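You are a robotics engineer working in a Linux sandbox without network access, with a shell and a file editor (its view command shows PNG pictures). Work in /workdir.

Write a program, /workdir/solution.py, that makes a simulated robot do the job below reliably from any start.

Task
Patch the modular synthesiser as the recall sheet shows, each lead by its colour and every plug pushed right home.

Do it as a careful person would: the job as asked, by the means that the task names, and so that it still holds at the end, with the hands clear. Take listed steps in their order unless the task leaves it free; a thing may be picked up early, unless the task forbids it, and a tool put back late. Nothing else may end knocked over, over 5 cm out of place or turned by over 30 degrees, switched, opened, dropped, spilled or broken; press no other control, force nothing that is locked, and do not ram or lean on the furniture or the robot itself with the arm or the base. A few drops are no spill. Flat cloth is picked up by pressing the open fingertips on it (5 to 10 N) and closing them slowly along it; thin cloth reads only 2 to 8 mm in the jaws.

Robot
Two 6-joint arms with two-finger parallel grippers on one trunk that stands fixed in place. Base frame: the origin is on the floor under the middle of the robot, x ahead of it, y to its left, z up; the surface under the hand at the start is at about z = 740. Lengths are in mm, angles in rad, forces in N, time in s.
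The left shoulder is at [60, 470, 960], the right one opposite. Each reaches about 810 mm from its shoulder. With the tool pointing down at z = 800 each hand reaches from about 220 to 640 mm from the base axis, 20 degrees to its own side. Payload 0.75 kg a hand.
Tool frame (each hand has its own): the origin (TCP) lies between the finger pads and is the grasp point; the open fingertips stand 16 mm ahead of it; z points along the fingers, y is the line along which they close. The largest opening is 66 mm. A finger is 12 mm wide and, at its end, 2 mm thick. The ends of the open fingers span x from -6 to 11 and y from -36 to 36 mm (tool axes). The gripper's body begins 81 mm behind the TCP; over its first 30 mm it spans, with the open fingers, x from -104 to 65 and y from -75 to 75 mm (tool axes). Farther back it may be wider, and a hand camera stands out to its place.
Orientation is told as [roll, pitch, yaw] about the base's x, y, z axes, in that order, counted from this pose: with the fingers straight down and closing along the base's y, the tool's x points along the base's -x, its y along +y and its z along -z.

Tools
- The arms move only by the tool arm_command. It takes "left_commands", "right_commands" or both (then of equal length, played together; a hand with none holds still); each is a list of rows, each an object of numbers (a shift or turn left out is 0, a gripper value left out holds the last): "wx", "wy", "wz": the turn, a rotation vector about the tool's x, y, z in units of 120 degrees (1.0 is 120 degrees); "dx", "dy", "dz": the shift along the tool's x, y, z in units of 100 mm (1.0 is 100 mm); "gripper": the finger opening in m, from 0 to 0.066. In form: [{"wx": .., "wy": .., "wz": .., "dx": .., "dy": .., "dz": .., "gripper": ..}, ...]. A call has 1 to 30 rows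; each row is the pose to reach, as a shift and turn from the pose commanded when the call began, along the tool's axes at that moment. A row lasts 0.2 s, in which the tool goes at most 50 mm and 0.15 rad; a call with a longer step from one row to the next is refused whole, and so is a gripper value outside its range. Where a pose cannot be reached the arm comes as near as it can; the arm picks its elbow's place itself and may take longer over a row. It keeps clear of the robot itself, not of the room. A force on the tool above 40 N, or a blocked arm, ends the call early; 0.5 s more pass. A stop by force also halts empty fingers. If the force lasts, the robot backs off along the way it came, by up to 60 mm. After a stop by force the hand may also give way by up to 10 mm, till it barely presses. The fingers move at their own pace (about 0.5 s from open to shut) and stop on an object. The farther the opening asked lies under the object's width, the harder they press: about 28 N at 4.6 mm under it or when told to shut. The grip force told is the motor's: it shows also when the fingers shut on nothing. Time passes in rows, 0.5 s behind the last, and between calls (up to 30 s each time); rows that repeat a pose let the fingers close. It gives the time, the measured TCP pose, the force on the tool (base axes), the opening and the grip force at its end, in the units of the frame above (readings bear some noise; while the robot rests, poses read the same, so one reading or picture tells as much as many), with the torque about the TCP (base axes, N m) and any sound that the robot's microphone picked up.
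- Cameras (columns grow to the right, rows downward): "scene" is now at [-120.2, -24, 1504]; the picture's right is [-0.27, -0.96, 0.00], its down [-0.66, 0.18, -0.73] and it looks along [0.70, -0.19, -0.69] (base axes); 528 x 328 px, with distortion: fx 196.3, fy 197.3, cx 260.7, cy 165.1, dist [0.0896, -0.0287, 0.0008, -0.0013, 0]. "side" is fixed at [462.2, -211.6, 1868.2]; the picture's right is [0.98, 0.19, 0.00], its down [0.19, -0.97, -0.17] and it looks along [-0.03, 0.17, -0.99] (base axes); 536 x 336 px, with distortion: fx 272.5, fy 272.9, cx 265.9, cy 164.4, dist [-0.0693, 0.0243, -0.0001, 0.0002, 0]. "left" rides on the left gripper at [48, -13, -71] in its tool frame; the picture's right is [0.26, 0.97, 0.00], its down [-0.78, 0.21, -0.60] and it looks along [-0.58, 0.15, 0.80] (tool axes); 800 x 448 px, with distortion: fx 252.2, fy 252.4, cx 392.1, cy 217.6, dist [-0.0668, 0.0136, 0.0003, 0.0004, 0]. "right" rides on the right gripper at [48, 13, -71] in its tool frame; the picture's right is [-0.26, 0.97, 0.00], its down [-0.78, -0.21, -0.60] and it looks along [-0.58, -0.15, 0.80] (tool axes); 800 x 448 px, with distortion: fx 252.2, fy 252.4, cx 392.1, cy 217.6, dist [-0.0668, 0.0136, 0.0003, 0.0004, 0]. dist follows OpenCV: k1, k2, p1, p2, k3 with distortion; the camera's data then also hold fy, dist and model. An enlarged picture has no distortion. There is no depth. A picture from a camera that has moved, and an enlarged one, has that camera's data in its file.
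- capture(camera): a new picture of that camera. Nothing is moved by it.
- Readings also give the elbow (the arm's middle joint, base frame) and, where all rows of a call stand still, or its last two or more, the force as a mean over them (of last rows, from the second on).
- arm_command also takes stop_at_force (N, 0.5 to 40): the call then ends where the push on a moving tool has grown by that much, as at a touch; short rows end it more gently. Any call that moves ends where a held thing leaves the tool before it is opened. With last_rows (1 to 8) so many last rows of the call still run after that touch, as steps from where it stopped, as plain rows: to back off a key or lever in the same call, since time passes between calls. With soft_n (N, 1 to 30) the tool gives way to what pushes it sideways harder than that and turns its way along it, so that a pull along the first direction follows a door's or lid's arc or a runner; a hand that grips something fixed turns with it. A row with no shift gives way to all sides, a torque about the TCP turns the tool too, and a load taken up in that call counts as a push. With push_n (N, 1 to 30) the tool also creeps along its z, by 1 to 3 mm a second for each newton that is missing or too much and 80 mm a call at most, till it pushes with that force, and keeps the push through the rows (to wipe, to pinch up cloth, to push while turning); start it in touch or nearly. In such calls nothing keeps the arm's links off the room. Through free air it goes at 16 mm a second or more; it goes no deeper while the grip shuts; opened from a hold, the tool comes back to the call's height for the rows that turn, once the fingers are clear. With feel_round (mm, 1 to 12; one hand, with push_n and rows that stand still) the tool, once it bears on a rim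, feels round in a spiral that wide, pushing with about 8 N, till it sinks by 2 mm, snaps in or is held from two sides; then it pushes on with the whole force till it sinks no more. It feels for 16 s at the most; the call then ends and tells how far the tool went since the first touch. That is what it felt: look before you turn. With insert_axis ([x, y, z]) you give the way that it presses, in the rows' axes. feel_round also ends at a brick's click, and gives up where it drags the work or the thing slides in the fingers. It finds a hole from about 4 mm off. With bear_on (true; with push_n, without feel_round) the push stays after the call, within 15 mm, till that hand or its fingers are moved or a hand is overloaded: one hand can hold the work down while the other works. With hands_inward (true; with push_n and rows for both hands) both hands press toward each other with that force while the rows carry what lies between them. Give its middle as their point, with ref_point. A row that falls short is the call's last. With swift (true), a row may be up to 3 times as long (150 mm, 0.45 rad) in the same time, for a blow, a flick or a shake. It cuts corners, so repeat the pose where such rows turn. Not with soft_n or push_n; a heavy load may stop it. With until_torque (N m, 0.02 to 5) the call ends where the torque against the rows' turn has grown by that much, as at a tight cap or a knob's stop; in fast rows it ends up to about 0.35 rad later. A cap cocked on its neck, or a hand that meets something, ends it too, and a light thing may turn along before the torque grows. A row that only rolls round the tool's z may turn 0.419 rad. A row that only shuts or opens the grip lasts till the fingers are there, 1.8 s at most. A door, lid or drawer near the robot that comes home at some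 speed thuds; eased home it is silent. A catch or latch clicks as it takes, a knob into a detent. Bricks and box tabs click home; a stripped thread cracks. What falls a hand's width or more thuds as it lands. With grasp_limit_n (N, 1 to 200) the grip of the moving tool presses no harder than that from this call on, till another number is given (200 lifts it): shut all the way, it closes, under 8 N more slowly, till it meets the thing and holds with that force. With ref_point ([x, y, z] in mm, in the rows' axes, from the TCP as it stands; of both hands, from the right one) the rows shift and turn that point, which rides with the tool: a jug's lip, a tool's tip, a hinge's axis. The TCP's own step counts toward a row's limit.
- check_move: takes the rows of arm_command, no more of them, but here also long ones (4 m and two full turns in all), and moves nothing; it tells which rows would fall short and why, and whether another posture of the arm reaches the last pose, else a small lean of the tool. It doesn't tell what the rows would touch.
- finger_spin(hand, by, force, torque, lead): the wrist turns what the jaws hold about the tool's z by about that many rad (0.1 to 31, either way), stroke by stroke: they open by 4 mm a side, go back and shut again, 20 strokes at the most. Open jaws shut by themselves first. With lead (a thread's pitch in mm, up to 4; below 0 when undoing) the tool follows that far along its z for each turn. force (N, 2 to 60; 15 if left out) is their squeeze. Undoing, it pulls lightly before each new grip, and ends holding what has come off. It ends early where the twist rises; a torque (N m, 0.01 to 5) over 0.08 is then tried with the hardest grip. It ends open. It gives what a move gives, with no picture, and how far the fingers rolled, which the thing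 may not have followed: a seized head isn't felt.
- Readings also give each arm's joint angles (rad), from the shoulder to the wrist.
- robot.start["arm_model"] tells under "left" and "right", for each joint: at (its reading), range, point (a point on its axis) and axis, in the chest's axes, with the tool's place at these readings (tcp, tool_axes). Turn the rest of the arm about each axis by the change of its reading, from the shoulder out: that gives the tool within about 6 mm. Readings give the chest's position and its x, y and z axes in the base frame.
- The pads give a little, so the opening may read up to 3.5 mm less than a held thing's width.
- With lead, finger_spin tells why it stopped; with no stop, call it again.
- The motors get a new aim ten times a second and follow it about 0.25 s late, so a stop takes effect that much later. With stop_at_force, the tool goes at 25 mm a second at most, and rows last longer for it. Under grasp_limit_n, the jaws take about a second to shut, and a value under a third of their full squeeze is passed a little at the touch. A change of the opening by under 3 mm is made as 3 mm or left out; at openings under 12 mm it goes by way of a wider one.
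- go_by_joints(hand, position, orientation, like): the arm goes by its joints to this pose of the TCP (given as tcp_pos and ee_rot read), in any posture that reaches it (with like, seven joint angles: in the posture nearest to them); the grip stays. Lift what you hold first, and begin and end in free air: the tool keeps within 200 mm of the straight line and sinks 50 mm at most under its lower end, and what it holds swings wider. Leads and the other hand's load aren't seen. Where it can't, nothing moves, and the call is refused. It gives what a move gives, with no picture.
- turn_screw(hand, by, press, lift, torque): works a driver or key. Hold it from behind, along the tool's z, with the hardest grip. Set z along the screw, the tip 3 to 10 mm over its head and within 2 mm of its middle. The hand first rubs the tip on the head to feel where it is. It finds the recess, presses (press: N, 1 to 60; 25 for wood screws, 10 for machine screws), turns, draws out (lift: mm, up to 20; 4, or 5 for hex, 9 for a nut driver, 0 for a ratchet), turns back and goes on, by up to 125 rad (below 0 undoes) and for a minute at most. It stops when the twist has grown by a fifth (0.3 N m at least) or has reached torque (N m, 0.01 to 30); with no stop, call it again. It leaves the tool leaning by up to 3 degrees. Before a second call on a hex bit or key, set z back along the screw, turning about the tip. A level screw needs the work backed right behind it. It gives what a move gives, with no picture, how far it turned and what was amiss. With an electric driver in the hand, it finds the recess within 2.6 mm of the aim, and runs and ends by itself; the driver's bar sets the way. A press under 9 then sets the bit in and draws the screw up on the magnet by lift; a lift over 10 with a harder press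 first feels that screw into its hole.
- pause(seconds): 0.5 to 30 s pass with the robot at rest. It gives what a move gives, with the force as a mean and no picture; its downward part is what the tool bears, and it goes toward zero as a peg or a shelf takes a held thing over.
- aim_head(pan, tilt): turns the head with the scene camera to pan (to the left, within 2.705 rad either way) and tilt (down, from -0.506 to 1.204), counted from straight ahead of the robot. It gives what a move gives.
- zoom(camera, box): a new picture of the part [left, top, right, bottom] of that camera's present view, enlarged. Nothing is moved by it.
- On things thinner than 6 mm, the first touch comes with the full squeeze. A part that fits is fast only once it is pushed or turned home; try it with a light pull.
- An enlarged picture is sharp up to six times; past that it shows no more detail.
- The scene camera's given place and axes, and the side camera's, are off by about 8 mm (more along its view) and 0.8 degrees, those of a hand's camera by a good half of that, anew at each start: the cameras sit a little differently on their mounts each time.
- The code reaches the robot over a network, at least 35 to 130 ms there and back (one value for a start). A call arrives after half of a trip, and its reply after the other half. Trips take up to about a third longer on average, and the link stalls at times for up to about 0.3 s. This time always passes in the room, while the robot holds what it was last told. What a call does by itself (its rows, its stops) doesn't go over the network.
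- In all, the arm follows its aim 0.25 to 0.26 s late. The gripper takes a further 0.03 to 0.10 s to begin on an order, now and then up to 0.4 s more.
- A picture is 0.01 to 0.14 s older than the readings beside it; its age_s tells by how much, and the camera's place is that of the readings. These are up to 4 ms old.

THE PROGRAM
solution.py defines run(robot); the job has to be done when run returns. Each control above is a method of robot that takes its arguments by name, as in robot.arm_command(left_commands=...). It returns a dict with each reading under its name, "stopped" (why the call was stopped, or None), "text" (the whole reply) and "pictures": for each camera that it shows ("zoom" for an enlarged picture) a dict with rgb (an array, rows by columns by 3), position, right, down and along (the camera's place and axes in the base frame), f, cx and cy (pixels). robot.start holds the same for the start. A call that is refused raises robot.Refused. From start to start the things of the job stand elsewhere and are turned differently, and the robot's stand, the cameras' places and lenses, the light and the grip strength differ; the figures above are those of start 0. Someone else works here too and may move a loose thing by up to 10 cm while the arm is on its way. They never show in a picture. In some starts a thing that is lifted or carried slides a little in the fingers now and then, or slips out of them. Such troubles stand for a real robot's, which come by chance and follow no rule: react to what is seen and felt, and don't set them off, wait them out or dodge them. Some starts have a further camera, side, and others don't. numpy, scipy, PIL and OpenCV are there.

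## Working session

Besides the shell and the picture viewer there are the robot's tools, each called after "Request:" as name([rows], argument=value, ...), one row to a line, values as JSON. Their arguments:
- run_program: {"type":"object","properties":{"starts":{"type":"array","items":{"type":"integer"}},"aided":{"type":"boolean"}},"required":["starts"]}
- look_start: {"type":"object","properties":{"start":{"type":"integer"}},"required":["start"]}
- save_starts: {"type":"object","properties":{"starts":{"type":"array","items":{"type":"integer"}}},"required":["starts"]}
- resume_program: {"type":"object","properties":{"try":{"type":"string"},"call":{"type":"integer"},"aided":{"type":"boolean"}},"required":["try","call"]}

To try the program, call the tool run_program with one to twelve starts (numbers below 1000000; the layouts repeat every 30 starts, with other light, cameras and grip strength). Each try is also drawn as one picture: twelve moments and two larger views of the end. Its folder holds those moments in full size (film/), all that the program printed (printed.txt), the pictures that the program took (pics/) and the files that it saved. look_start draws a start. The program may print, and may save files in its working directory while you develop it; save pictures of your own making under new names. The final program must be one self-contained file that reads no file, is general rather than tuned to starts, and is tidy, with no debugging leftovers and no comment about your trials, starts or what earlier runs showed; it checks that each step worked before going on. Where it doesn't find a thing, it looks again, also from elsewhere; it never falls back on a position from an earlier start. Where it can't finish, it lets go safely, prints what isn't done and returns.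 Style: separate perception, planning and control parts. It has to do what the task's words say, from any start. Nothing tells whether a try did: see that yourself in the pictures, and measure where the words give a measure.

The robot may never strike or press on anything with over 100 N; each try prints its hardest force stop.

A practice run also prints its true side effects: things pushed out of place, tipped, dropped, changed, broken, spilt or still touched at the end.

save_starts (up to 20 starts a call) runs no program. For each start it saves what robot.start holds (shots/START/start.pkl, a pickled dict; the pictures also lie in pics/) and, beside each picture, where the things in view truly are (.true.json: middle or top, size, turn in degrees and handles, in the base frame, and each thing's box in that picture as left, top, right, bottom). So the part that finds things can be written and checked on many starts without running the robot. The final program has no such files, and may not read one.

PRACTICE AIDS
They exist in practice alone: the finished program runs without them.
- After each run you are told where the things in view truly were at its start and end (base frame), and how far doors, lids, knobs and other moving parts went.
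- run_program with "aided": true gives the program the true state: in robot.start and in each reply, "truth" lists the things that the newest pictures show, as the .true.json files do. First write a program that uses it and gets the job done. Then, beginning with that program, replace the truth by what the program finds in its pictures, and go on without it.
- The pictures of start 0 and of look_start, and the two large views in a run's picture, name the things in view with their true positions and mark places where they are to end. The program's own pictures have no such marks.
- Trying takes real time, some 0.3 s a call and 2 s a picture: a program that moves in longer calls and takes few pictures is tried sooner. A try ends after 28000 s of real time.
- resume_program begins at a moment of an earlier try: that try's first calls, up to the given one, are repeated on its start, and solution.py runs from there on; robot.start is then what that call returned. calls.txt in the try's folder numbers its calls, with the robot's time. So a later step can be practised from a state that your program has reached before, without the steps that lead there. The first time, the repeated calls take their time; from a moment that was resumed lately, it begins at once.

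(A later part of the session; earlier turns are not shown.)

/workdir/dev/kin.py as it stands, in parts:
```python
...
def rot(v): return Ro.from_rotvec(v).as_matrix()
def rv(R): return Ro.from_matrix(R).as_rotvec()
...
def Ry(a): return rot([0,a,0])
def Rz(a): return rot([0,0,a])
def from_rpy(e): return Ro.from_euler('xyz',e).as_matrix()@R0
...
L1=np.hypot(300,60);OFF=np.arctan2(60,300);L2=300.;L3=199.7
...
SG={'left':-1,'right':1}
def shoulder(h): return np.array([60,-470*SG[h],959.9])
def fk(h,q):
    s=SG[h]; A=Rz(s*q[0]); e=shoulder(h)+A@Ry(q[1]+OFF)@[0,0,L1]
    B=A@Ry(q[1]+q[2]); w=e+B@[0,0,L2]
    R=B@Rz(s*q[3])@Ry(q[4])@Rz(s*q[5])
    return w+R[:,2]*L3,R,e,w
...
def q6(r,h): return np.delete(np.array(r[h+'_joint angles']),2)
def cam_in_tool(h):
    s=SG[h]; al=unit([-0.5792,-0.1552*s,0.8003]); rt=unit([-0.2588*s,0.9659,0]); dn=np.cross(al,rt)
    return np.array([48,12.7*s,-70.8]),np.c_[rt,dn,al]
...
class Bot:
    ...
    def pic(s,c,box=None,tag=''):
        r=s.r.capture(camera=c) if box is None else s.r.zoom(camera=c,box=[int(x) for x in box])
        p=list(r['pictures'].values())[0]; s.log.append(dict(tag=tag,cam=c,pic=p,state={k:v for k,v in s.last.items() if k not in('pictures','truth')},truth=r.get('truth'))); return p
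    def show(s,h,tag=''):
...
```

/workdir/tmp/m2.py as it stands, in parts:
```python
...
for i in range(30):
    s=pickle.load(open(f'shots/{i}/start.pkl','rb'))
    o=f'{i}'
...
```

View /workdir/tmp/m.png

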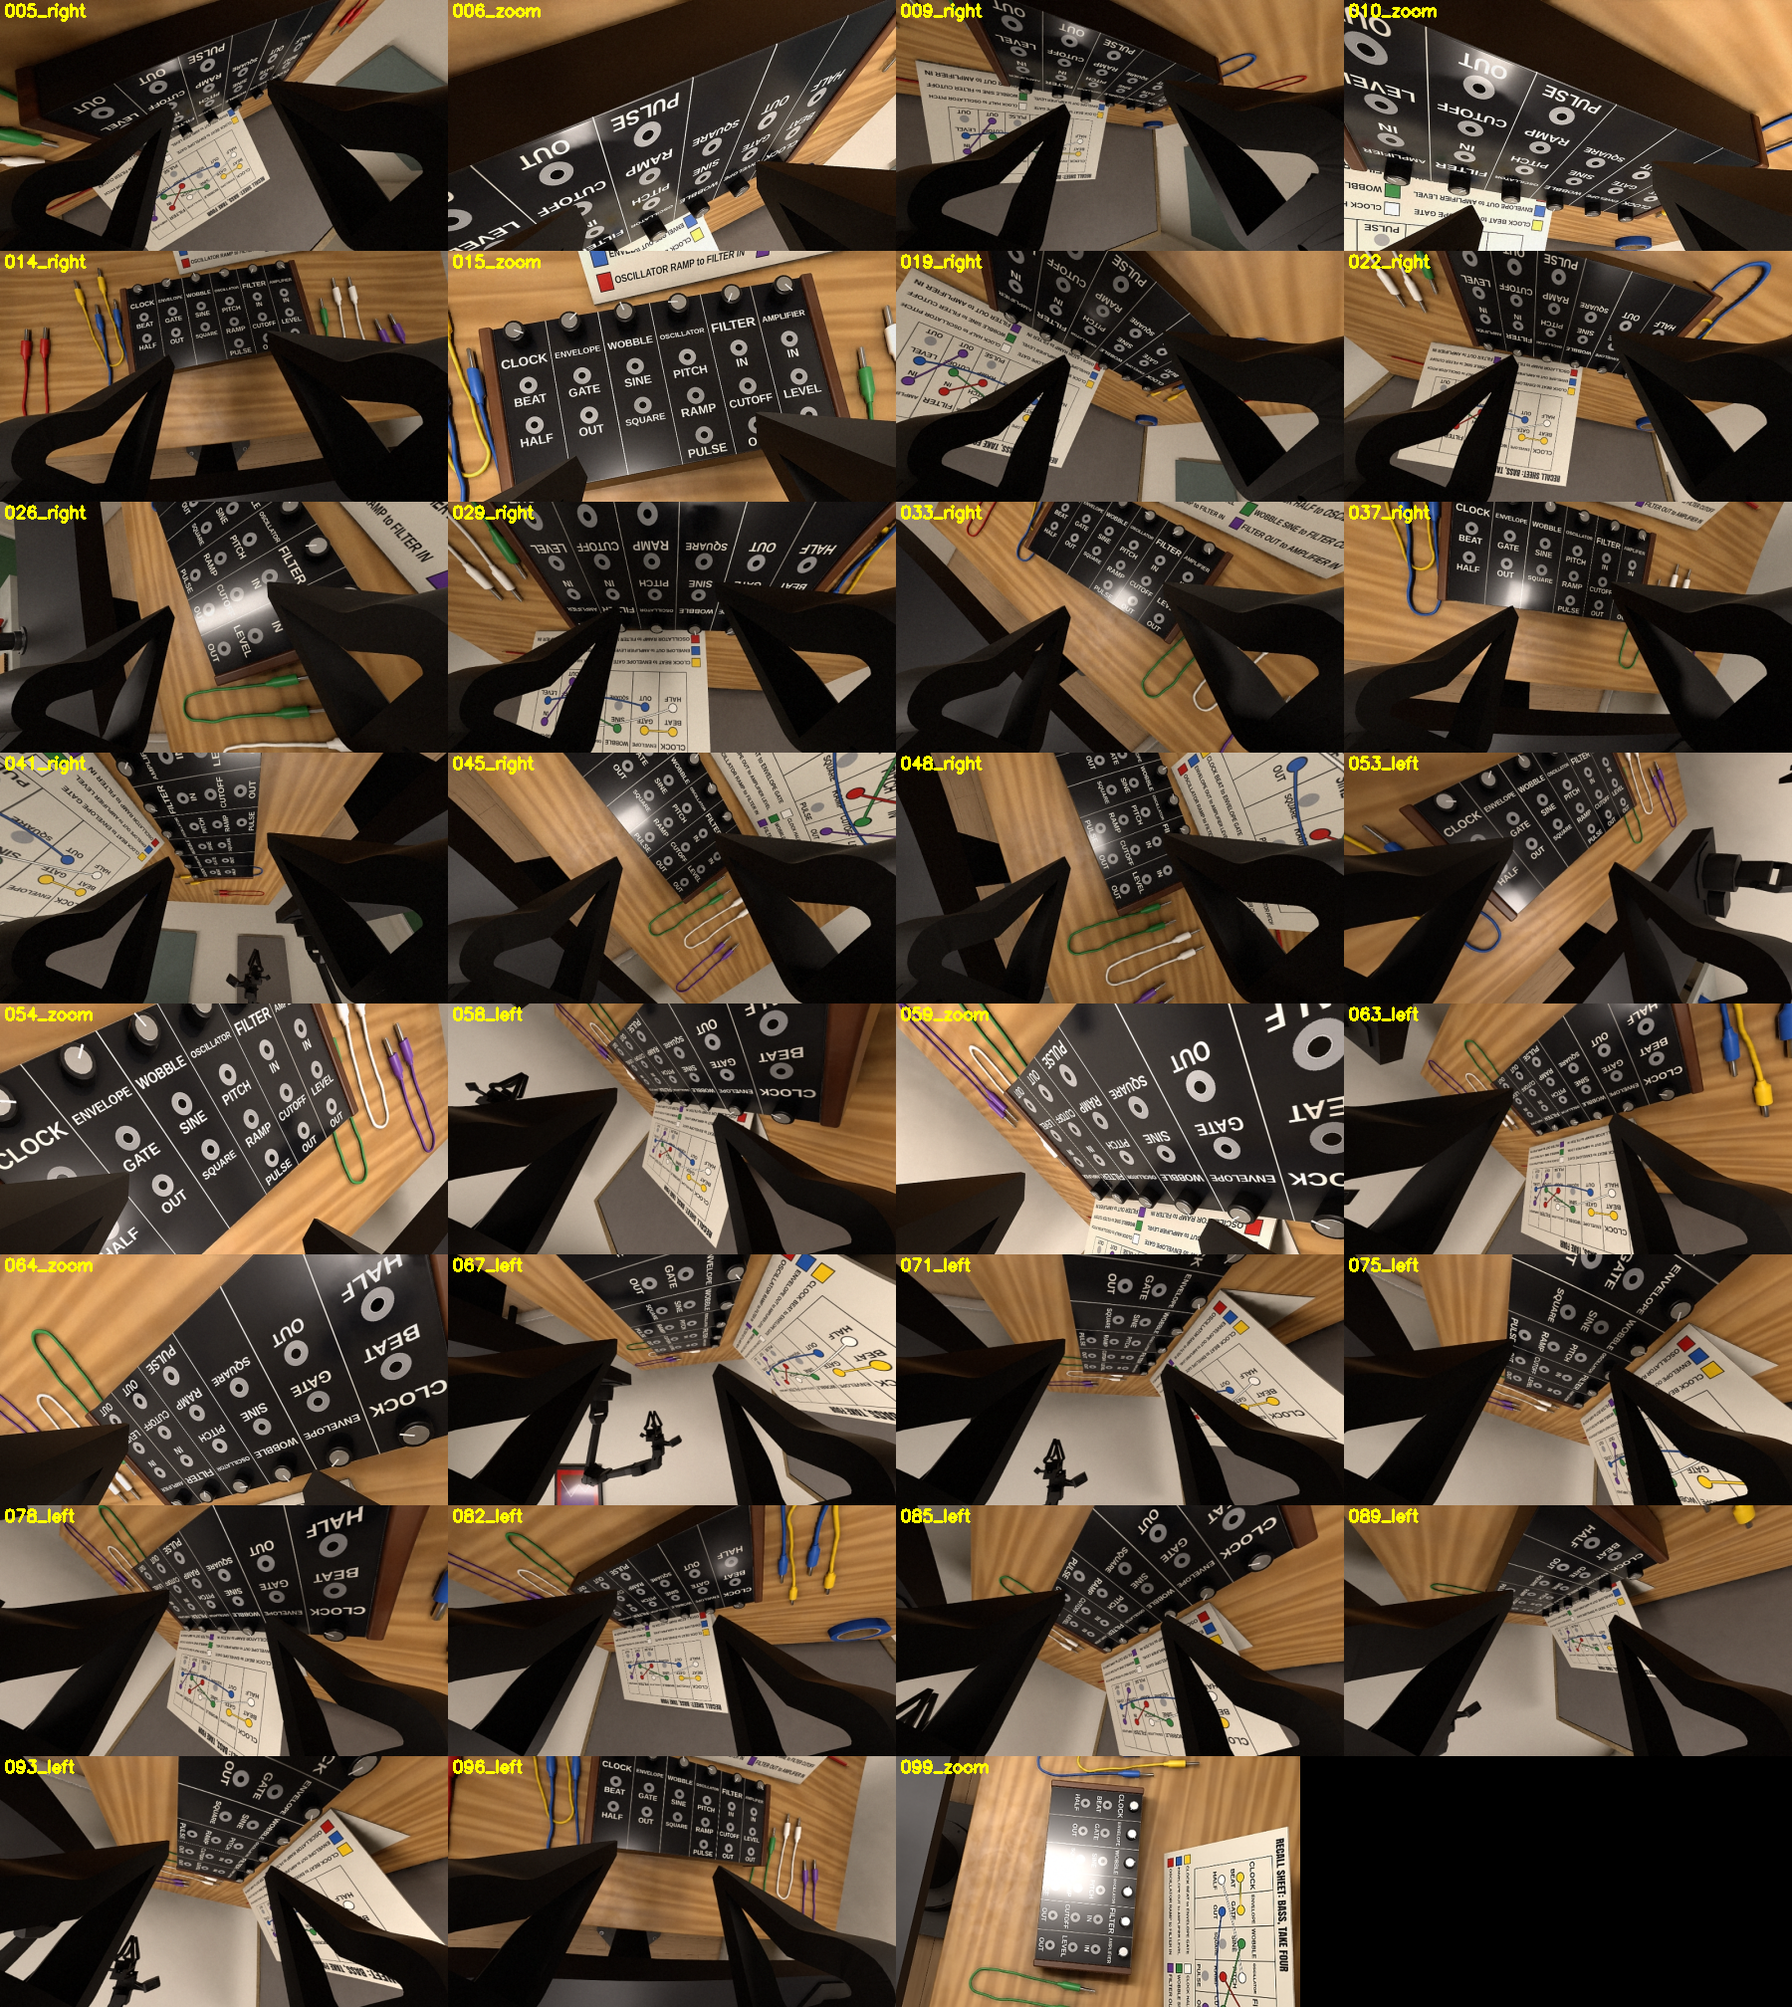

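```bash
cd /workdir; cat > dev/cam.py <<'E'
import cv2
class View:
    def __init__(s,pic):
        s.rgb=np.asarray(pic['rgb']); s.K=np.array([[pic['f'],0,pic['cx']],[0,pic.get('fy') or pic['f'],pic['cy']],[0,0,1.]])
        d=pic.get('dist'); s.D=np.zeros(5) if d is None else np.array(d,float)
        M=np.c_[pic['right'],pic['down'],pic['along']]; u,_,v=np.linalg.svd(M); s.R=u@v; s.p=np.array(pic['position'],float)
    def proj(s,X,R=None,p=None):
        R=s.R if R is None else R; p=s.p if p is None else p
        c=(np.asarray(X,float)-p)@R; x=c[...,0]/c[...,2]; y=c[...,1]/c[...,2]; r=x*x+y*y; k1,k2,p1,p2,k3=s.D
        g=1+r*(k1+r*(k2+r*k3))
        return np.stack([s.K[0,0]*(x*g+2*p1*x*y+p2*(r+2*x*x))+s.K[0,2],s.K[1,1]*(y*g+p1*(r+2*y*y)+2*p2*x*y)+s.K[1,2]],-1)
    def norm(s,uv):
        return cv2.undistortPointsIter(np.asarray(uv,float).reshape(-1,1,2),s.K,s.D,None,None,(3,30,1e-9)).reshape(-1,2)
    def rays(s,uv):
        n=s.norm(uv); return np.c_[n,np.ones(len(n))]@s.R.T
    def hit(s,uv,z):
        d=s.rays(uv); return s.p+d*((z-s.p[2])/d[:,2])[:,None]
    def ortho(s,org,ex,ey,nx,ny):
        X=np.asarray(org)+np.arange(nx)[None,:,None]*np.asarray(ex)+np.arange(ny)[:,None,None]*np.asarray(ey)
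        uv=s.proj(X).astype(np.float32); uv[((X-s.p)@s.R[:,2])<1]=-9
        return cv2.remap(s.rgb,uv[...,0],uv[...,1],cv2.INTER_LINEAR)
E
cat > tmp/t.py <<'E'
exec(open('dev/kin.py').read());exec(open('dev/cam.py').read())
L=pickle.load(open('runs/006_start0/log.pkl','rb'))
for i,l in enumerate(L): print(i,l['tag'],l['cam'],end='; ')
v=View(L[5]['pic']); g=cv2.cvtColor(v.rgb,cv2.COLOR_RGB2GRAY)
im=cv2.resize(v.rgb,None,fx=1.5,fy=1.5)
cv2.imwrite('tmp/a.png',v.rgb[:,:,::-1])
b=(g>90).astype(np.uint8); cs,hi=cv2.findContours(b,cv2.RETR_CCOMP,cv2.CHAIN_APPROX_NONE)
for c,h in zip(cs,hi[0]):
    if h[2]>=0 and len(c)>50 and len(cs[h[2]])>10:
        e=cv2.fitEllipse(c);e2=cv2.fitEllipse(cs[h[2]])
        if e[1][0]>24 and e[1][1]<40: print(np.array(e[0]),np.array(e[1]),np.array(e2[1]),v.hit([e[0]],800))
E
python3 tmp/t.py
```

```text
0 panel right; 1 panelz right; 2 panel right; 3 panelz right; 4 panel right; 5 panelz right; 6 panel right; 7 panel right; 8 panel right; 9 panel right; 10 panel right; 11 panel right; 12 panel right; 13 panel right; 14 panel right; 15 panel left; 16 panelz left; 17 panel left; 18 panelz left; 19 panel left; 20 panelz left; 21 panel left; 22 panel left; 23 panel left; 24 panel left; 25 panel left; 26 panel left; 27 panel left; 28 panel left; 29 panel left; 30 side side; [457.13 328.21] [29.86 30.81] [13.43 13.8 ] [[404.37 -88.81 800.  ]]
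[154.23 310.83] [30.01 32.02] [12.89 13.99] [[439.72  78.56 800.  ]]
[251.56 292.82] [30.05 31.4 ] [13.02 13.52] [[441.58  22.89 800.  ]]
[347.5  275.28] [29.27 30.78] [13.07 13.33] [[443.3 -32.1 800. ]]
[441.87 257.76] [29.07 30.32] [12.72 13.68] [[445.15 -86.36 800.  ]]
[534.83 240.71] [28.5  30.28] [12.53 13.64] [[ 446.86 -139.92  800.  ]]
[143.03 239.57] [29.27 31.22] [12.9  13.97] [[480.58  78.94 800.  ]]
[626.44 223.86] [28.1  29.97] [12.39 13.23] [[ 448.58 -192.84  800.  ]]
[239.22 222.5 ] [29.13 30.69] [12.33 13.82] [[482.07  23.9  800.  ]]
[333.82 205.59] [28.84 30.28] [12.31 13.53] [[483.6  -30.38 800.  ]]
[426.98 188.98] [28.28 29.93] [12.4  13.63] [[485.09 -83.97 800.  ]]
[518.77 172.61] [27.82 29.71] [12.22 13.45] [[ 486.56 -136.89  800.  ]]
[609.24 156.53] [27.25 29.64] [12.12 13.04] [[ 487.99 -189.17  800.  ]]
```

```bash
cd /workdir; cat > dev/pan0.py <<'E'
exec(open('dev/kin.py').read());exec(open('dev/cam.py').read())
from scipy.optimize import least_squares
from scipy import ndimage as ndi
CP,RP=54.,40.
def jacks(cp=CP,rp=RP): return np.array([[(1-r)*rp,(2.5-c)*cp,0] for c in range(6) for r in range(3) if r<2 or c>2])
def ring_t(res):
    n=int(12/res); y,x=np.mgrid[-n:n+1,-n:n+1]*res; r=np.hypot(x,y)
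    return (np.clip((r-3.8)/res+.5,0,1)*np.clip((8.6-r)/res+.5,0,1)).astype(np.float32)
def rings(v,T,res=0.7,thr=0.6,half=(170,260)):
    R,p=T; nx,ny=int(2*half[0]/res),int(2*half[1]/res); org=p-R[:,0]*half[0]-R[:,1]*half[1]
    o=v.ortho(org,R[:,0]*res,R[:,1]*res,nx,ny); g=cv2.cvtColor(o,cv2.COLOR_RGB2GRAY).astype(np.float32)
    t=ring_t(res); n=len(t)//2; m=cv2.matchTemplate(g,t,cv2.TM_CCOEFF_NORMED)
    sd=np.sqrt(np.maximum(cv2.blur(g*g,t.shape)-cv2.blur(g,t.shape)**2,0))[n:-n,n:-n]; m[sd<4]=0
    ys,xs=np.nonzero((m==ndi.maximum_filter(m,15))&(m>thr)); out=[]
    for y,x in zip(ys,xs):
        if 0<y<m.shape[0]-1 and 0<x<m.shape[1]-1:
            dx=(m[y,x+1]-m[y,x-1])/(2*(2*m[y,x]-m[y,x+1]-m[y,x-1])+1e-9);dy=(m[y+1,x]-m[y-1,x])/(2*(2*m[y,x]-m[y+1,x]-m[y-1,x])+1e-9)
            out.append([(x+dx+n)*res-half[0],(y+dy+n)*res-half[1],m[y,x]])
    return np.array(out).reshape(-1,3),o
def locate(v,T,J=None,rad=45):
    """correct v's pose so that the panel is at T"""
    J=jacks() if J is None else J
    R,p=T; c,_=rings(v,T,thr=0.5)
    if len(c)<4: return None
    W=J@R.T+p; uv=v.proj(np.c_[c[:,:2],np.zeros(len(c))]@R.T+p); rays=v.rays(uv); rays/=np.linalg.norm(rays,axis=1)[:,None]
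    D=(W-v.p)/np.linalg.norm(W-v.p,axis=1)[:,None]; best=(0,None)
    pr=[(i,j) for i in range(len(c)) for j in range(len(J)) if np.linalg.norm(c[i,:2]-J[j,:2])<rad]
    for a,(i,j) in enumerate(pr):
        for k,l in pr[a+1:]:
            if i==k or j==l: continue
            a1=np.arccos(rays[i]@rays[k]);a2=np.arccos(D[j]@D[l])
            if abs(a1/a2-1)>0.12: continue
            Q=Ro.align_vectors([D[j],D[l]],[rays[i],rays[k]])[0]
            if Q.magnitude()>0.17: continue
            d=Q.apply(rays); X=v.p+d*((p[2]-v.p[2])/d[:,2])[:,None]; E=np.linalg.norm(X[:,None]-W[None],axis=2)
            s=(np.exp(-(E.min(1)/7)**2)*c[:,2]).sum()-Q.magnitude()*5
            if s>best[0]: best=(s,E)
    if best[1] is None: return None
    E=best[1]; ii=np.nonzero(E.min(1)<11)[0]; jj=E[ii].argmin(1); U=uv[ii]; R0_,p0=v.R.copy(),v.p.copy()
    for it in range(3):
        f=lambda x:np.r_[(v.proj(W[jj],rot(x[:3])@R0_,p0+x[3:])-U).ravel(),x[3:]*0.01]
        s=least_squares(f,np.zeros(6),loss='soft_l1',f_scale=0.5); v.R=rot(s.x[:3])@R0_; v.p=p0+s.x[3:]
        if it==2: break
        c,_=rings(v,T,res=0.5,thr=0.65,half=(70,170))
        if len(c)<4: return None
        E=np.linalg.norm(c[:,None,:2]-J[None,:,:2],axis=2); ii=np.nonzero(E.min(1)<3)[0]; jj=E[ii].argmin(1)
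        if len(ii)<4: return None
        U=v.proj(np.c_[c[ii,:2],np.zeros(len(ii))]@R.T+p)
    return jj,U,np.sqrt(np.mean(s.fun[:-3]**2)),s.x
E
cat > tmp/t.py <<'E'
exec(open('dev/pan0.py').read())
L=pickle.load(open('runs/006_start0/log.pkl','rb'))
T=(Rz(0.03),np.array([444.,-57,800]))
obs=[]
for i,l in enumerate(L):
    v=View(l['pic']); r=locate(v,T)
    if r is None: print(i,'none'); continue
    obs.append((v,r[0],r[1]))
    if l['cam']=='side': print(r[2:]); continue
    h=l['cam']; p=np.array(l['state'][h+'_tcp_pos']); R=from_rpy(l['state'][h+'_ee_rot']); x=r[3]; c,C=cam_in_tool(h)
    Rt=v.R@C.T; print(i,h,len(r[0]),'%.2f'%r[2],'rot base',x[:3]*57.3,'tool',R.T@x[:3]*57.3,'tcp',v.p-Rt@c-p,'q',q6(l['state'],h))
obs=[o for o in obs if len(o[1])>=8]
def f(x):
    J=jacks(CP,x[0])@T[0].T+T[1]
    return np.concatenate([(v.proj(J[j],rot(x[1+6*i:4+6*i])@v.R,v.p+x[4+6*i:7+6*i])-U).ravel() for i,(v,j,U) in enumerate(obs)])
s=least_squares(f,np.r_[40,np.zeros(6*len(obs))],loss='soft_l1',f_scale=.3);print(s.x[0],np.std(s.fun))
v=View(L[5]['pic']);locate(v,T);o=v.ortho(T[1]+T[0]@[140,200,0],-T[0][:,1]*.4,-T[0][:,0]*.4,1000,600);cv2.imwrite('tmp/a.png',o[:,:,::-1])
E
python3 tmp/t.py
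```

```text
0 right 12 0.36 rot base [-2.81 -0.81  0.6 ] tool [ 1.92  0.3  -2.27] tcp [-17.34  13.17  -6.15] q [ 0.82  0.24  2.16  0.58 -0.07  0.09]
1 right 11 0.70 rot base [-2.85 -0.77  0.62] tool [ 1.95  0.36 -2.27] tcp [-16.95  13.    -6.5 ] q [ 0.82  0.24  2.16  0.58 -0.07  0.09]
2 right 13 0.38 rot base [-2.84 -1.28  0.14] tool [ 2.2   0.83 -2.05] tcp [-14.25  16.12  -3.89] q [ 0.94  0.14  2.12 -0.77  0.33  0.88]
3 right 14 0.73 rot base [-2.92 -1.16  0.07] tool [ 2.22  0.98 -1.99] tcp [-13.92  16.31  -3.8 ] q [ 0.94  0.14  2.12 -0.77  0.33  0.88]
4 right 14 0.52 rot base [-1.69 -1.71 -0.74] tool [-2.02  1.47 -0.26] tcp [-4.72  7.37 -5.24] q [ 1.19  0.46  1.35 -0.68  1.24 -1.86]
5 right 14 0.95 rot base [-1.69 -1.64 -0.76] tool [-2.02  1.4  -0.26] tcp [-4.08  7.59 -5.13] q [ 1.19  0.46  1.35 -0.68  1.24 -1.86]
6 right 12 0.48 rot base [-3.48 -0.82 -1.11] tool [ 2.93  2.32 -0.22] tcp [-7.72  7.44 -5.86] q [ 0.92  0.43  1.5  -0.24  0.93  0.13]
7 right 12 0.69 rot base [-4.06 -0.69 -2.14] tool [4.2  1.54 1.22] tcp [ -3.25   3.82 -10.65] q [ 0.9   0.57  1.13 -0.15  1.29  0.41]
8 none
9 right 13 1.31 rot base [-3.73 -1.47 -1.94] tool [ 4.21 -0.25  1.45] tcp [ -9.16  -1.39 -11.78] q [ 0.82  0.77  0.93 -0.07  1.34  0.53]
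10 right 13 0.55 rot base [-1.71 -0.05 -0.24] tool [-1.15 -1.23 -0.41] tcp [-17.14   3.71 -18.16] q [0.64 0.03 1.95 0.38 0.58 2.7 ]
11 right 13 0.73 rot base [-2.1  -1.84 -1.42] tool [-3.07  0.33  0.5 ] tcp [-8.89  1.66 -8.84] q [ 1.04  0.55  1.15 -0.43  1.29 -2.51]
12 right 12 0.34 rot base [-3.04 -1.91 -1.24] tool [1.72 3.38 0.01] tcp [-24.45   8.63 -21.9 ] q [ 0.47  0.27  1.63  0.48  1.01 -1.46]
13 right 12 0.64 rot base [-2.38  0.56 -1.14] tool [-0.52 -2.6   0.5 ] tcp [ -7.14   0.23 -13.3 ] q [ 0.81  0.26  1.53 -0.03  0.95  2.72]
14 right 12 0.54 rot base [-2.34  1.26 -0.04] tool [ 1.07 -2.43  0.08] tcp [-14.49   3.11 -16.72] q [0.61 0.09 1.93 0.55 0.59 1.86]
15 left 13 0.55 rot base [-4.52  4.69 -1.72] tool [-6.2  -0.21 -2.63] tcp [ -2.14  -6.7  -15.21] q [0.74 0.35 1.68 0.55 0.52 2.73]
16 left 13 1.08 rot base [-4.58  4.66 -1.72] tool [-6.22 -0.15 -2.63] tcp [ -1.84  -6.9  -15.82] q [0.74 0.35 1.68 0.55 0.52 2.73]
17 left 13 0.65 rot base [-5.14  5.52 -2.51] tool [ 7.28 -0.05 -3.21] tcp [ 11.64 -13.36   1.53] q [ 0.67  0.42  1.79  1.16  0.51 -1.08]
18 left 10 1.04 rot base [-5.03  5.72 -2.59] tool [ 7.35  0.17 -3.27] tcp [ 11.48 -12.73   2.68] q [ 0.67  0.42  1.79  1.16  0.51 -1.08]
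19 left 14 0.64 rot base [-2.7   6.99 -3.79] tool [7.53 3.55 1.12] tcp [-3.59 -2.46 -9.62] q [ 0.77  0.68  0.9   0.24  1.3  -0.06]
20 left 15 1.36 rot base [-2.55  7.53 -3.74] tool [7.77 4.   0.89] tcp [-2.28 -2.93 -9.2 ] q [ 0.77  0.68  0.9   0.24  1.3  -0.06]
21 left 11 0.30 rot base [-5.17  3.84 -2.24] tool [ 1.53 -6.6  -0.8 ] tcp [ -3.39 -18.89  -2.82] q [ 0.56  0.52  1.48  0.77  0.87 -1.91]
22 left 13 0.42 rot base [-3.07  5.71 -2.02] tool [ 5.49 -3.69 -1.52] tcp [  0.27  -8.82 -12.9 ] q [ 0.77  0.42  1.52  0.31  0.73 -1.08]
23 left 12 0.74 rot base [-1.96  6.14 -3.49] tool [ 7.11 -0.71  1.62] tcp [-10.44  -1.89  -8.67] q [ 0.84  0.98  0.54  0.13  1.38 -0.54]
24 left 14 0.84 rot base [-2.64  7.17 -2.04] tool [ 6.59  3.63 -2.42] tcp [ 2.66 -5.69 -6.07] q [ 0.78  0.53  1.47  0.41  0.66 -0.19]
25 left 13 0.45 rot base [-0.33  7.24 -0.28] tool [ 4.59  5.26 -1.96] tcp [ 11.7   12.14 -14.94] q [ 1.09  0.34  1.58 -0.37  0.78  0.57]
26 left 12 0.75 rot base [-1.65  7.6  -2.95] tool [8.   2.19 0.65] tcp [-5.13 -0.6  -8.59] q [ 0.86  0.8   0.81  0.09  1.26 -0.23]
27 left 12 0.31 rot base [-0.18  3.96  2.19] tool [ 1.44  2.03 -3.78] tcp [ 24.71   6.03 -14.57] q [ 0.92  0.19  2.1  -0.84  0.05  0.48]
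28 left 13 0.50 rot base [-2.88  5.88 -2.32] tool [ 6.41 -2.46 -1.05] tcp [ -1.86  -6.97 -11.47] q [ 0.79  0.51  1.37  0.28  0.83 -0.85]
29 left 15 0.57 rot base [0.19 6.05 0.86] tool [ 0.43 -5.94 -1.38] tcp [  9.9   19.09 -19.68] q [ 1.25  0.44  1.4  -0.72  1.02 -1.69]
(np.float64(0.3704998408289764), array([  0.06,   0.01,  -0.07, -13.67, -53.85, -53.98]))
41.4919109702357 0.10004444245560201
```

View /workdir/tmp/a.png

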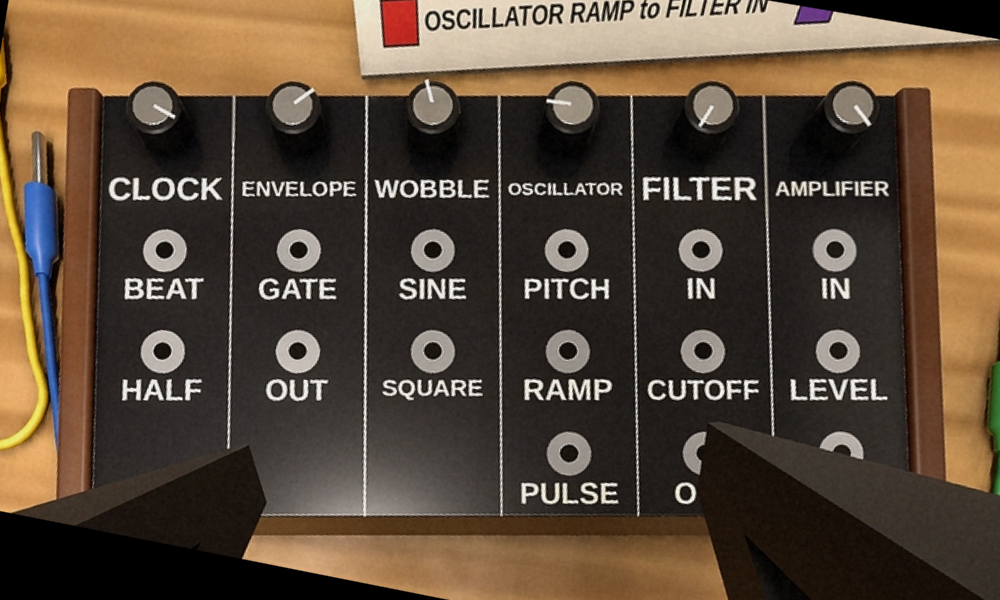

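```bash
cd /workdir; sed -i 's/CP,RP=54.,40./CP,RP=52.,40./; s/(r-3.8)/(r-3.6)/; s/(8.6-r)/(8.3-r)/' dev/pan0.py; cat > tmp/t.py <<'E'
exec(open('dev/pan0.py').read())
L=pickle.load(open('runs/006_start0/log.pkl','rb'))
T=(Rz(0.03),np.array([444.,-57,800]))
D=[]
for i,l in enumerate(L):
    if l['tag']!='panel': continue
    v=View(l['pic']); Rr,pr=v.R.copy(),v.p.copy(); r=locate(v,T)
    if r is None: continue
    D.append((l['cam'],q6(l['state'],l['cam']),v.R,v.p,Rr,pr,r[2]))
pickle.dump(D,open('tmp/D.pkl','wb')); print([round(d[-1],2) for d in D])
E
python3 tmp/t.py; cat > tmp/t2.py <<'E'
exec(open('dev/pan0.py').read())
D=pickle.load(open('tmp/D.pkl','rb')); c0=np.array([444.,-57,800])
def frames(h,q):
    s=SG[h]; A=Rz(s*q[0]); S=shoulder(h); e=S+A@Ry(q[1]+OFF)@[0,0,L1]; B=A@Ry(q[1]+q[2]); w=e+B@[0,0,L2]; Cc=B@Rz(s*q[3]); R=Cc@Ry(q[4])@Rz(s*q[5])
    return [S,S,e,w,w,w],[s*A[:,2],A[:,1],A[:,1],s*B[:,2],Cc[:,1],s*R[:,2]],R
def grav(h,q):
    P,A,R=frames(h,q); ms=[(0.8,P[1]*.3+P[2]*.7,1),(0.75,(P[2]+P[3])/2,2),(0.75,P[3]+R[:,2]*85+R[:,0]*-10,5)]
    return np.array([sum(m*9.81*np.cross(c-P[j],[0,0,-1])@A[j] for m,c,k in ms if j<=k)/1000 for j in range(6)])
def fit(use,show=False):
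    N=6+6+6+6+6+6
    def res(x):
        out=[]; G=rot([0,0,x[0]]); 
        for h,q,R,p,Rr,pr,_ in D:
            y=x[5:5+N] if h=='left' else x[5+N:]; g=grav(h,q)
            dq=y[:6]*use[0]+y[12:18]*g*use[2]+y[18:24]*np.tanh(g/0.05)*use[3]
            P,Rt,_,_=fk(h,q+dq); c,C=cam_in_tool(h)
            Rm=Rt@rot(y[6:9]*use[1])@C; pm=P+Rt@(c+y[9:12]*100)
            if use[4]: Rm=rot(y[24:27])@Rm; pm=shoulder(h)+rot(y[24:27])@(pm-shoulder(h))+y[27:30]*100
            out.append(np.r_[rv(Rm@(G@R).T)*57.3*3,pm-(G@(p-c0)*(1+x[4])+c0+x[1:4]*100)])
        return np.array(out)
    s=least_squares(lambda x:np.r_[res(x).ravel(),x[5:]*10],np.zeros(5+2*N))
    r=res(s.x); print(use,'rms deg',r[:,:3].std()/3,'mm',r[:,3:].std(),'panel',s.x[1:4]*100+c0,'scale %.4f'%(1+s.x[4]))
    if show:
        for y in (s.x[5:5+N],s.x[5+N:]): print('off',y[:6]*57.3,'he',y[6:9]*57.3,y[9:12]*100,'sag',y[12:18]*57.3,'bl',y[18:24]*57.3,'base',y[24:27]*57.3,y[27:30]*100)
    return r
fit([1,0,0,0,0],1);fit([1,1,0,0,0],1);fit([1,1,1,0,0],1);fit([1,1,0,1,0],1);r=fit([1,1,1,1,0],1);fit([1,1,1,1,1],1)
print(r)
E
python3 tmp/t2.py
```

```text
[np.float64(0.08), np.float64(0.06), np.float64(0.08), np.float64(0.1), np.float64(0.13), np.float64(0.04), np.float64(0.23), np.float64(0.08), np.float64(0.09), np.float64(0.12), np.float64(0.1), np.float64(0.06), np.float64(0.09), np.float64(0.17), np.float64(0.1), np.float64(0.09), np.float64(0.11), np.float64(0.15), np.float64(0.08), np.float64(0.13), np.float64(0.08), np.float64(0.08), np.float64(0.08)]
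[1, 0, 0, 0, 0] rms deg 0.5430438636237059 mm 4.346445391801215 panel [449.76 -50.32 812.2 ] scale 1.0573
off [-1.75 -1.02 -0.32  5.39  4.12 -0.41] he [ 0.  0. -0.] [-2.13  0.45  3.76] sag [ 0. -0.  0. -0. -0.  0.] bl [ 0. -0. -0.  0. -0.  0.] base [0. 0. 0.] [-0.  0. -0.]
off [ 2.33  0.62 -0.72 -4.    0.37  0.34] he [ 0. -0. -0.] [-2.89  3.41 -5.69] sag [0. 0. 0. 0. 0. 0.] bl [0. 0. 0. 0. 0. 0.] base [0. 0. 0.] [0. 0. 0.]
[1, 1, 0, 0, 0] rms deg 0.3400464844368852 mm 4.357420542930202 panel [450.67 -51.17 812.45] scale 1.0591
off [-1.8  -1.19 -0.31  5.41  3.82 -0.27] he [0.39 0.65 0.22] [-2.05  0.72  4.82] sag [ 0. -0.  0. -0. -0. -0.] bl [-0. -0.  0.  0. -0. -0.] base [-0.  0. -0.] [ 0.  0. -0.]
off [ 2.2   0.56 -0.65 -4.03  0.22  0.68] he [ 0.48  0.65 -0.38] [-2.64  3.15 -6.08] sag [0. 0. 0. 0. 0. 0.] bl [0. 0. 0. 0. 0. 0.] base [0. 0. 0.] [0. 0. 0.]
[1, 1, 1, 0, 0] rms deg 0.547140280751678 mm 3.548076956619257 panel [448.83 -52.   814.28] scale 1.0600
off [-1.61 -1.62 -0.09  5.39  3.98 -0.22] he [0.33 0.67 0.2 ] [-2.    0.62  3.49] sag [ 0.    0.05 -0.07 -0.83 -0.36  0.52] bl [-0.  0. -0.  0. -0.  0.] base [ 0.  0. -0.] [0. 0. 0.]
off [ 2.34 -0.67 -7.73 -4.2  -0.91  0.86] he [ 0.41  0.4  -0.19] [-2.58  3.13 -7.34] sag [ 0.    0.12  2.34 -2.3   6.99 -9.57] bl [0. 0. 0. 0. 0. 0.] base [0. 0. 0.] [0. 0. 0.]
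[1, 1, 0, 1, 0] rms deg 0.658244065945594 mm 3.338952072993259 panel [452.16 -49.64 811.  ] scale 1.0484
off [-2.04 -0.55 -0.11  5.43  3.9  -0.43] he [0.39 0.62 0.35] [-2.58  0.99  7.37] sag [ 0. -0.  0.  0. -0. -0.] bl [ 0.   -0.55 -0.11 -0.11 -0.16 -0.04] base [ 0.  0. -0.] [0. 0. 0.]
off [ 2.29  0.25 -0.49 -3.87 -1.08  0.76] he [ 0.37  0.34 -0.39] [-4.21  3.06  0.26] sag [-0. -0.  0. -0.  0.  0.] bl [ 0.    0.25 -0.49 -0.44  2.36 -1.  ] base [0. 0. 0.] [0. 0. 0.]
[1, 1, 1, 1, 0] rms deg 0.6580262620802028 mm 3.1856045481109025 panel [448.12 -51.61 815.12] scale 1.0608
off [-1.58 -0.92  0.04  5.4   3.6  -0.24] he [0.33 0.69 0.2 ] [-1.81  0.63  2.91] sag [-0.    0.06 -0.1  -0.85 -1.45  0.04] bl [ 0.   -0.92  0.04  0.01  0.69  0.08] base [-0. -0. -0.] [-0.  0. -0.]
off [ 2.49 -0.56 -1.94 -4.22 -1.    0.95] he [ 0.47  0.38 -0.11] [-2.89  3.12 -6.12] sag [ 0.    0.16  1.13 -2.06 -1.93 -0.19] bl [ 0.   -0.56 -1.94 -0.    2.51 -1.01] base [0. 0. 0.] [0. 0. 0.]
[1, 1, 1, 1, 1] rms deg 0.5252412837832309 mm 2.8203118971171386 panel [447.48 -56.01 812.63] scale 1.0345
off [-0.55 -0.15 -0.62  5.07  3.64 -0.61] he [0.17 0.72 0.47] [-4.03  1.6  12.91] sag [-0.   -0.13  0.09 -1.29 -1.85 -0.01] bl [ 0.   -0.15 -0.62 -0.01  0.24 -0.05] base [0.49 1.39 0.55] [0.31 3.47 9.22]
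off [ 1.13 -2.45 -2.36 -3.2   0.09  1.42] he [0.45 0.59 0.2 ] [-4.39  3.27 -7.16] sag [ 0.    0.05  1.21 -5.82 -2.86  0.1 ] bl [ 0.   -2.45 -2.36 -0.04  1.91 -0.92] base [-4.67  2.02  1.13] [-0.31 -3.47 -9.22]
[[  3.84   0.56   4.61   0.11   3.31   1.74]
 [  2.91  -0.59   0.16   1.12  -0.98   0.1 ]
 [  5.39  -0.55   4.45   0.69   4.57   3.5 ]
 [  0.96   1.36  -0.1   -1.03   0.38  -0.93]
 [ -0.87   1.6    0.12  -0.08   1.93  -0.31]
 [  0.52  -4.52  -5.59 -20.78  -4.53  -0.25]
 [ -1.14   1.72   0.59   0.12   3.31  -1.98]
 [  0.94   4.92   1.86   5.25  -4.24  -0.75]
 [  0.77  -0.16   1.48   2.79   2.7    2.52]
 [  2.64   5.65   1.95   2.42  -3.07  -3.57]
 [ -2.     3.33   1.07   5.13  -1.56   0.37]
 [  0.65   3.63   3.72   4.25  -1.83   1.55]
 [ -0.44  -0.89   0.13   0.62   0.65   0.27]
 [ -1.6   -0.88  -0.17   0.02   0.43  -0.78]
 [  0.36   0.17  -0.09  -0.16  -0.58   0.93]
 [  0.25  -0.06  -0.13  -0.03   0.52  -0.48]
 [  0.51   0.28  -0.15   1.19  -2.     0.  ]
 [ -0.38  -0.62   0.23   0.07  -0.5   -0.42]
 [ -0.49  -0.63   0.26  -1.96  -0.04  -1.57]
 [  0.4    0.41   0.04   0.2   -1.23   0.15]
 [ -0.42  -2.24   1.31   1.75   2.2   -0.39]
 [ -0.04   0.09  -0.33   0.07   0.01   0.  ]
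 [  0.23  -1.52   1.59  -1.77   0.54   0.29]]
```

```bash
cd /workdir; sed -i "s/x\[5:\]\*10\],np.zeros(5+2\*N))/x[5:]*10],np.zeros(5+2*N),loss='cauchy',f_scale=1.5)/; s/^D=pickle.load(open('tmp\/D.pkl','rb'));/D=pickle.load(open('tmp\/D.pkl','rb')); del D[5];/" tmp/t2.py; python3 tmp/t2.py
```

```text
[1, 0, 0, 0, 0] rms deg 0.5152832216524903 mm 0.85252809812533 panel [457.58 -48.9  804.  ] scale 1.0799
off [-2.44 -0.55 -0.28  5.51  3.72 -0.61] he [-0.  0. -0.] [-1.2   0.56  3.71] sag [-0. -0. -0. -0. -0.  0.] bl [ 0.  0.  0.  0. -0.  0.] base [ 0. -0. -0.] [-0. -0.  0.]
off [ 1.99  0.21 -0.22 -3.96 -0.22 -0.32] he [-0. -0.  0.] [-3.47  0.84  0.9 ] sag [0. 0. 0. 0. 0. 0.] bl [0. 0. 0. 0. 0. 0.] base [0. 0. 0.] [0. 0. 0.]
[1, 1, 0, 0, 0] rms deg 0.11734883909833992 mm 0.9868988982837293 panel [459.42 -49.74 803.49] scale 1.0877
off [-2.51 -0.62 -0.32  5.48  3.41 -0.34] he [0.32 0.55 0.2 ] [-0.9   0.76  3.75] sag [-0. -0. -0.  0. -0.  0.] bl [ 0. -0. -0. -0. -0.  0.] base [-0. -0.  0.] [ 0.  0. -0.]
off [ 1.77  0.61 -0.47 -4.39 -0.15 -0.07] he [ 0.61  0.75 -0.49] [-2.9   0.79 -2.32] sag [0. 0. 0. 0. 0. 0.] bl [0. 0. 0. 0. 0. 0.] base [0. 0. 0.] [0. 0. 0.]
[1, 1, 1, 0, 0] rms deg 0.1235597583513887 mm 0.814837524014838 panel [457.93 -50.92 804.47] scale 1.0916
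off [-2.36 -0.88  1.28  5.5   3.56 -0.35] he [0.28 0.58 0.21] [-0.65  0.68  2.5 ] sag [ 0.    0.03 -0.5  -0.48 -0.23 -0.9 ] bl [-0. -0. -0. -0. -0. -0.] base [-0. -0.  0.] [-0.  0.  0.]
off [ 1.86 -0.46  1.45 -4.47  0.19  0.1 ] he [ 0.67  0.74 -0.35] [-2.78  0.93 -3.04] sag [ 0.    0.1  -0.46 -0.23 -1.66  0.07] bl [0. 0. 0. 0. 0. 0.] base [0. 0. 0.] [0. 0. 0.]
[1, 1, 0, 1, 0] rms deg 0.12862820807417644 mm 0.9332367076060571 panel [459.09 -49.97 803.49] scale 1.0872
off [-2.49 -0.29 -0.17  5.48  3.62 -0.37] he [0.3  0.56 0.21] [-0.9   0.79  3.64] sag [-0.  0.  0.  0.  0. -0.] bl [-0.   -0.29 -0.17 -0.07 -0.24 -0.14] base [-0.  0.  0.] [-0.  0.  0.]
off [ 1.8   0.26 -0.17 -4.38  0.17 -0.02] he [ 0.66  0.79 -0.44] [-2.91  0.79 -2.11] sag [ 0.  0.  0.  0. -0. -0.] bl [-0.    0.26 -0.17 -0.07 -0.42  0.02] base [0. 0. 0.] [0. 0. 0.]
[1, 1, 1, 1, 0] rms deg 0.12525929291187138 mm 0.8018800254456964 panel [457.88 -50.89 804.43] scale 1.0916
off [-2.35 -0.46  0.76  5.55  3.45 -0.35] he [0.29 0.57 0.21] [-0.63  0.68  2.52] sag [ 0.    0.04 -0.57 -1.48 -0.42 -0.02] bl [ 0.   -0.46  0.76  0.2   0.15 -0.13] base [-0. -0. -0.] [ 0. -0.  0.]
off [ 1.87 -0.24  0.73 -4.49  0.21  0.1 ] he [ 0.69  0.74 -0.35] [-2.78  0.91 -3.02] sag [-0.    0.1  -0.46 -0.47 -1.61  0.02] bl [ 0.   -0.24  0.73  0.06 -0.04  0.01] base [0. 0. 0.] [0. 0. 0.]
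[1, 1, 1, 1, 1] rms deg 0.073347157314631 mm 0.4215594540830447 panel [457.16 -51.41 803.15] scale 1.0770
off [-1.06 -0.1   0.33  5.2   3.21 -0.44] he [0.2  0.66 0.31] [-1.74  0.93  6.11] sag [-0.   -0.02 -0.37 -0.76 -0.9  -0.01] bl [-0.   -0.1   0.33  0.1   0.45 -0.08] base [-0.42  0.37  1.06] [0.41 1.43 0.11]
off [ 0.93 -0.41 -0.11 -3.8   0.01  0.28] he [ 0.57  0.76 -0.25] [-3.54  1.05  0.01] sag [ 0.    0.01  0.01 -1.6  -0.72 -0.02] bl [ 0.   -0.41 -0.11  0.07  0.02  0.08] base [-1.41  0.11  0.93] [-0.41 -1.43 -0.11]
[[ 0.39  0.09  0.64 -2.31  0.42 -0.02]
 [ 0.53  0.1   0.43 -0.65  0.23  0.26]
 [-0.24  0.32 -0.75  0.51  1.06  0.57]
 [ 0.74 -0.29  0.15  0.54  0.69  0.67]
 [-0.07  0.2  -0.02  1.3   0.18  0.42]
 [-0.17  0.17  0.01 -0.22 -0.67 -0.32]
 [ 0.89 -0.09  0.5  -0.29 -0.35 -0.74]
 [ 0.02  0.24 -0.4   0.41  0.56 -0.14]
 [ 0.27 -0.11  0.12 -0.46 -0.65 -3.76]
 [ 0.5   0.67  0.03  1.22 -0.34 -0.08]
 [ 0.44  0.14  1.   -0.84 -0.24 -0.28]
 [ 0.49 -0.21  0.58  0.46 -0.06  0.12]
 [-0.25 -0.27  0.46 -0.76  0.72 -0.34]
 [ 0.17 -0.16 -0.1  -0.34 -0.66 -0.19]
 [ 0.35  0.24  0.16  0.18 -0.24  0.06]
 [ 0.13  0.1  -0.19  0.01 -0.49  0.32]
 [ 0.19 -0.79  0.36 -0.21  0.18  0.49]
 [-0.35 -0.13 -0.13 -0.25 -0.27 -1.26]
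 [ 0.2   0.13 -0.09 -0.2  -0.11  0.11]
 [ 0.23 -0.9   0.87  1.98  1.3   1.05]
 [-0.02  0.2  -0.11  0.12 -0.22  0.46]
 [ 0.48 -0.41  0.31  0.12 -0.22 -0.97]]
```

```bash
cd /workdir; sed -i 's/CP,RP=52.,40./CP,RP=56.,43./; s/(r-3.6)/(r-3.9)/; s/(8.3-r)/(9.-r)/' dev/pan0.py; cat > tmp/t.py <<'E'
exec(open('dev/pan0.py').read())
ims=[]
for i in range(30):
    s=pickle.load(open(f'shots/{i}/start.pkl','rb'))
    c=max(['scene','side'],key=lambda c:-s['pictures'][c]['along'][2]+s['pictures'][c]['f']/3000)
    v=View(s['pictures'][c]); res=4
    o=v.ortho([900,760,745],[0,-res,0],[-res,0,0],1520//res,800//res).copy()
    o=np.clip(o*(110/np.median(o[50:150,100:280,0]))*1.4,0,255).astype(np.uint8)
    for x in (200,400,600): cv2.line(o,(0,(900-x)//res),(12,(900-x)//res),(0,255,255),1); cv2.line(o,(186,(900-x)//res),(194,(900-x)//res),(0,255,255),1)
    cv2.putText(o,str(i),(5,18),0,.6,(255,255,255),2); ims.append(o)
cv2.imwrite('tmp/a.png',np.vstack([np.hstack(ims[i:i+5]) for i in range(0,30,5)])[:,:,::-1])
E
python3 tmp/t.py
```

```text
(no output)
```

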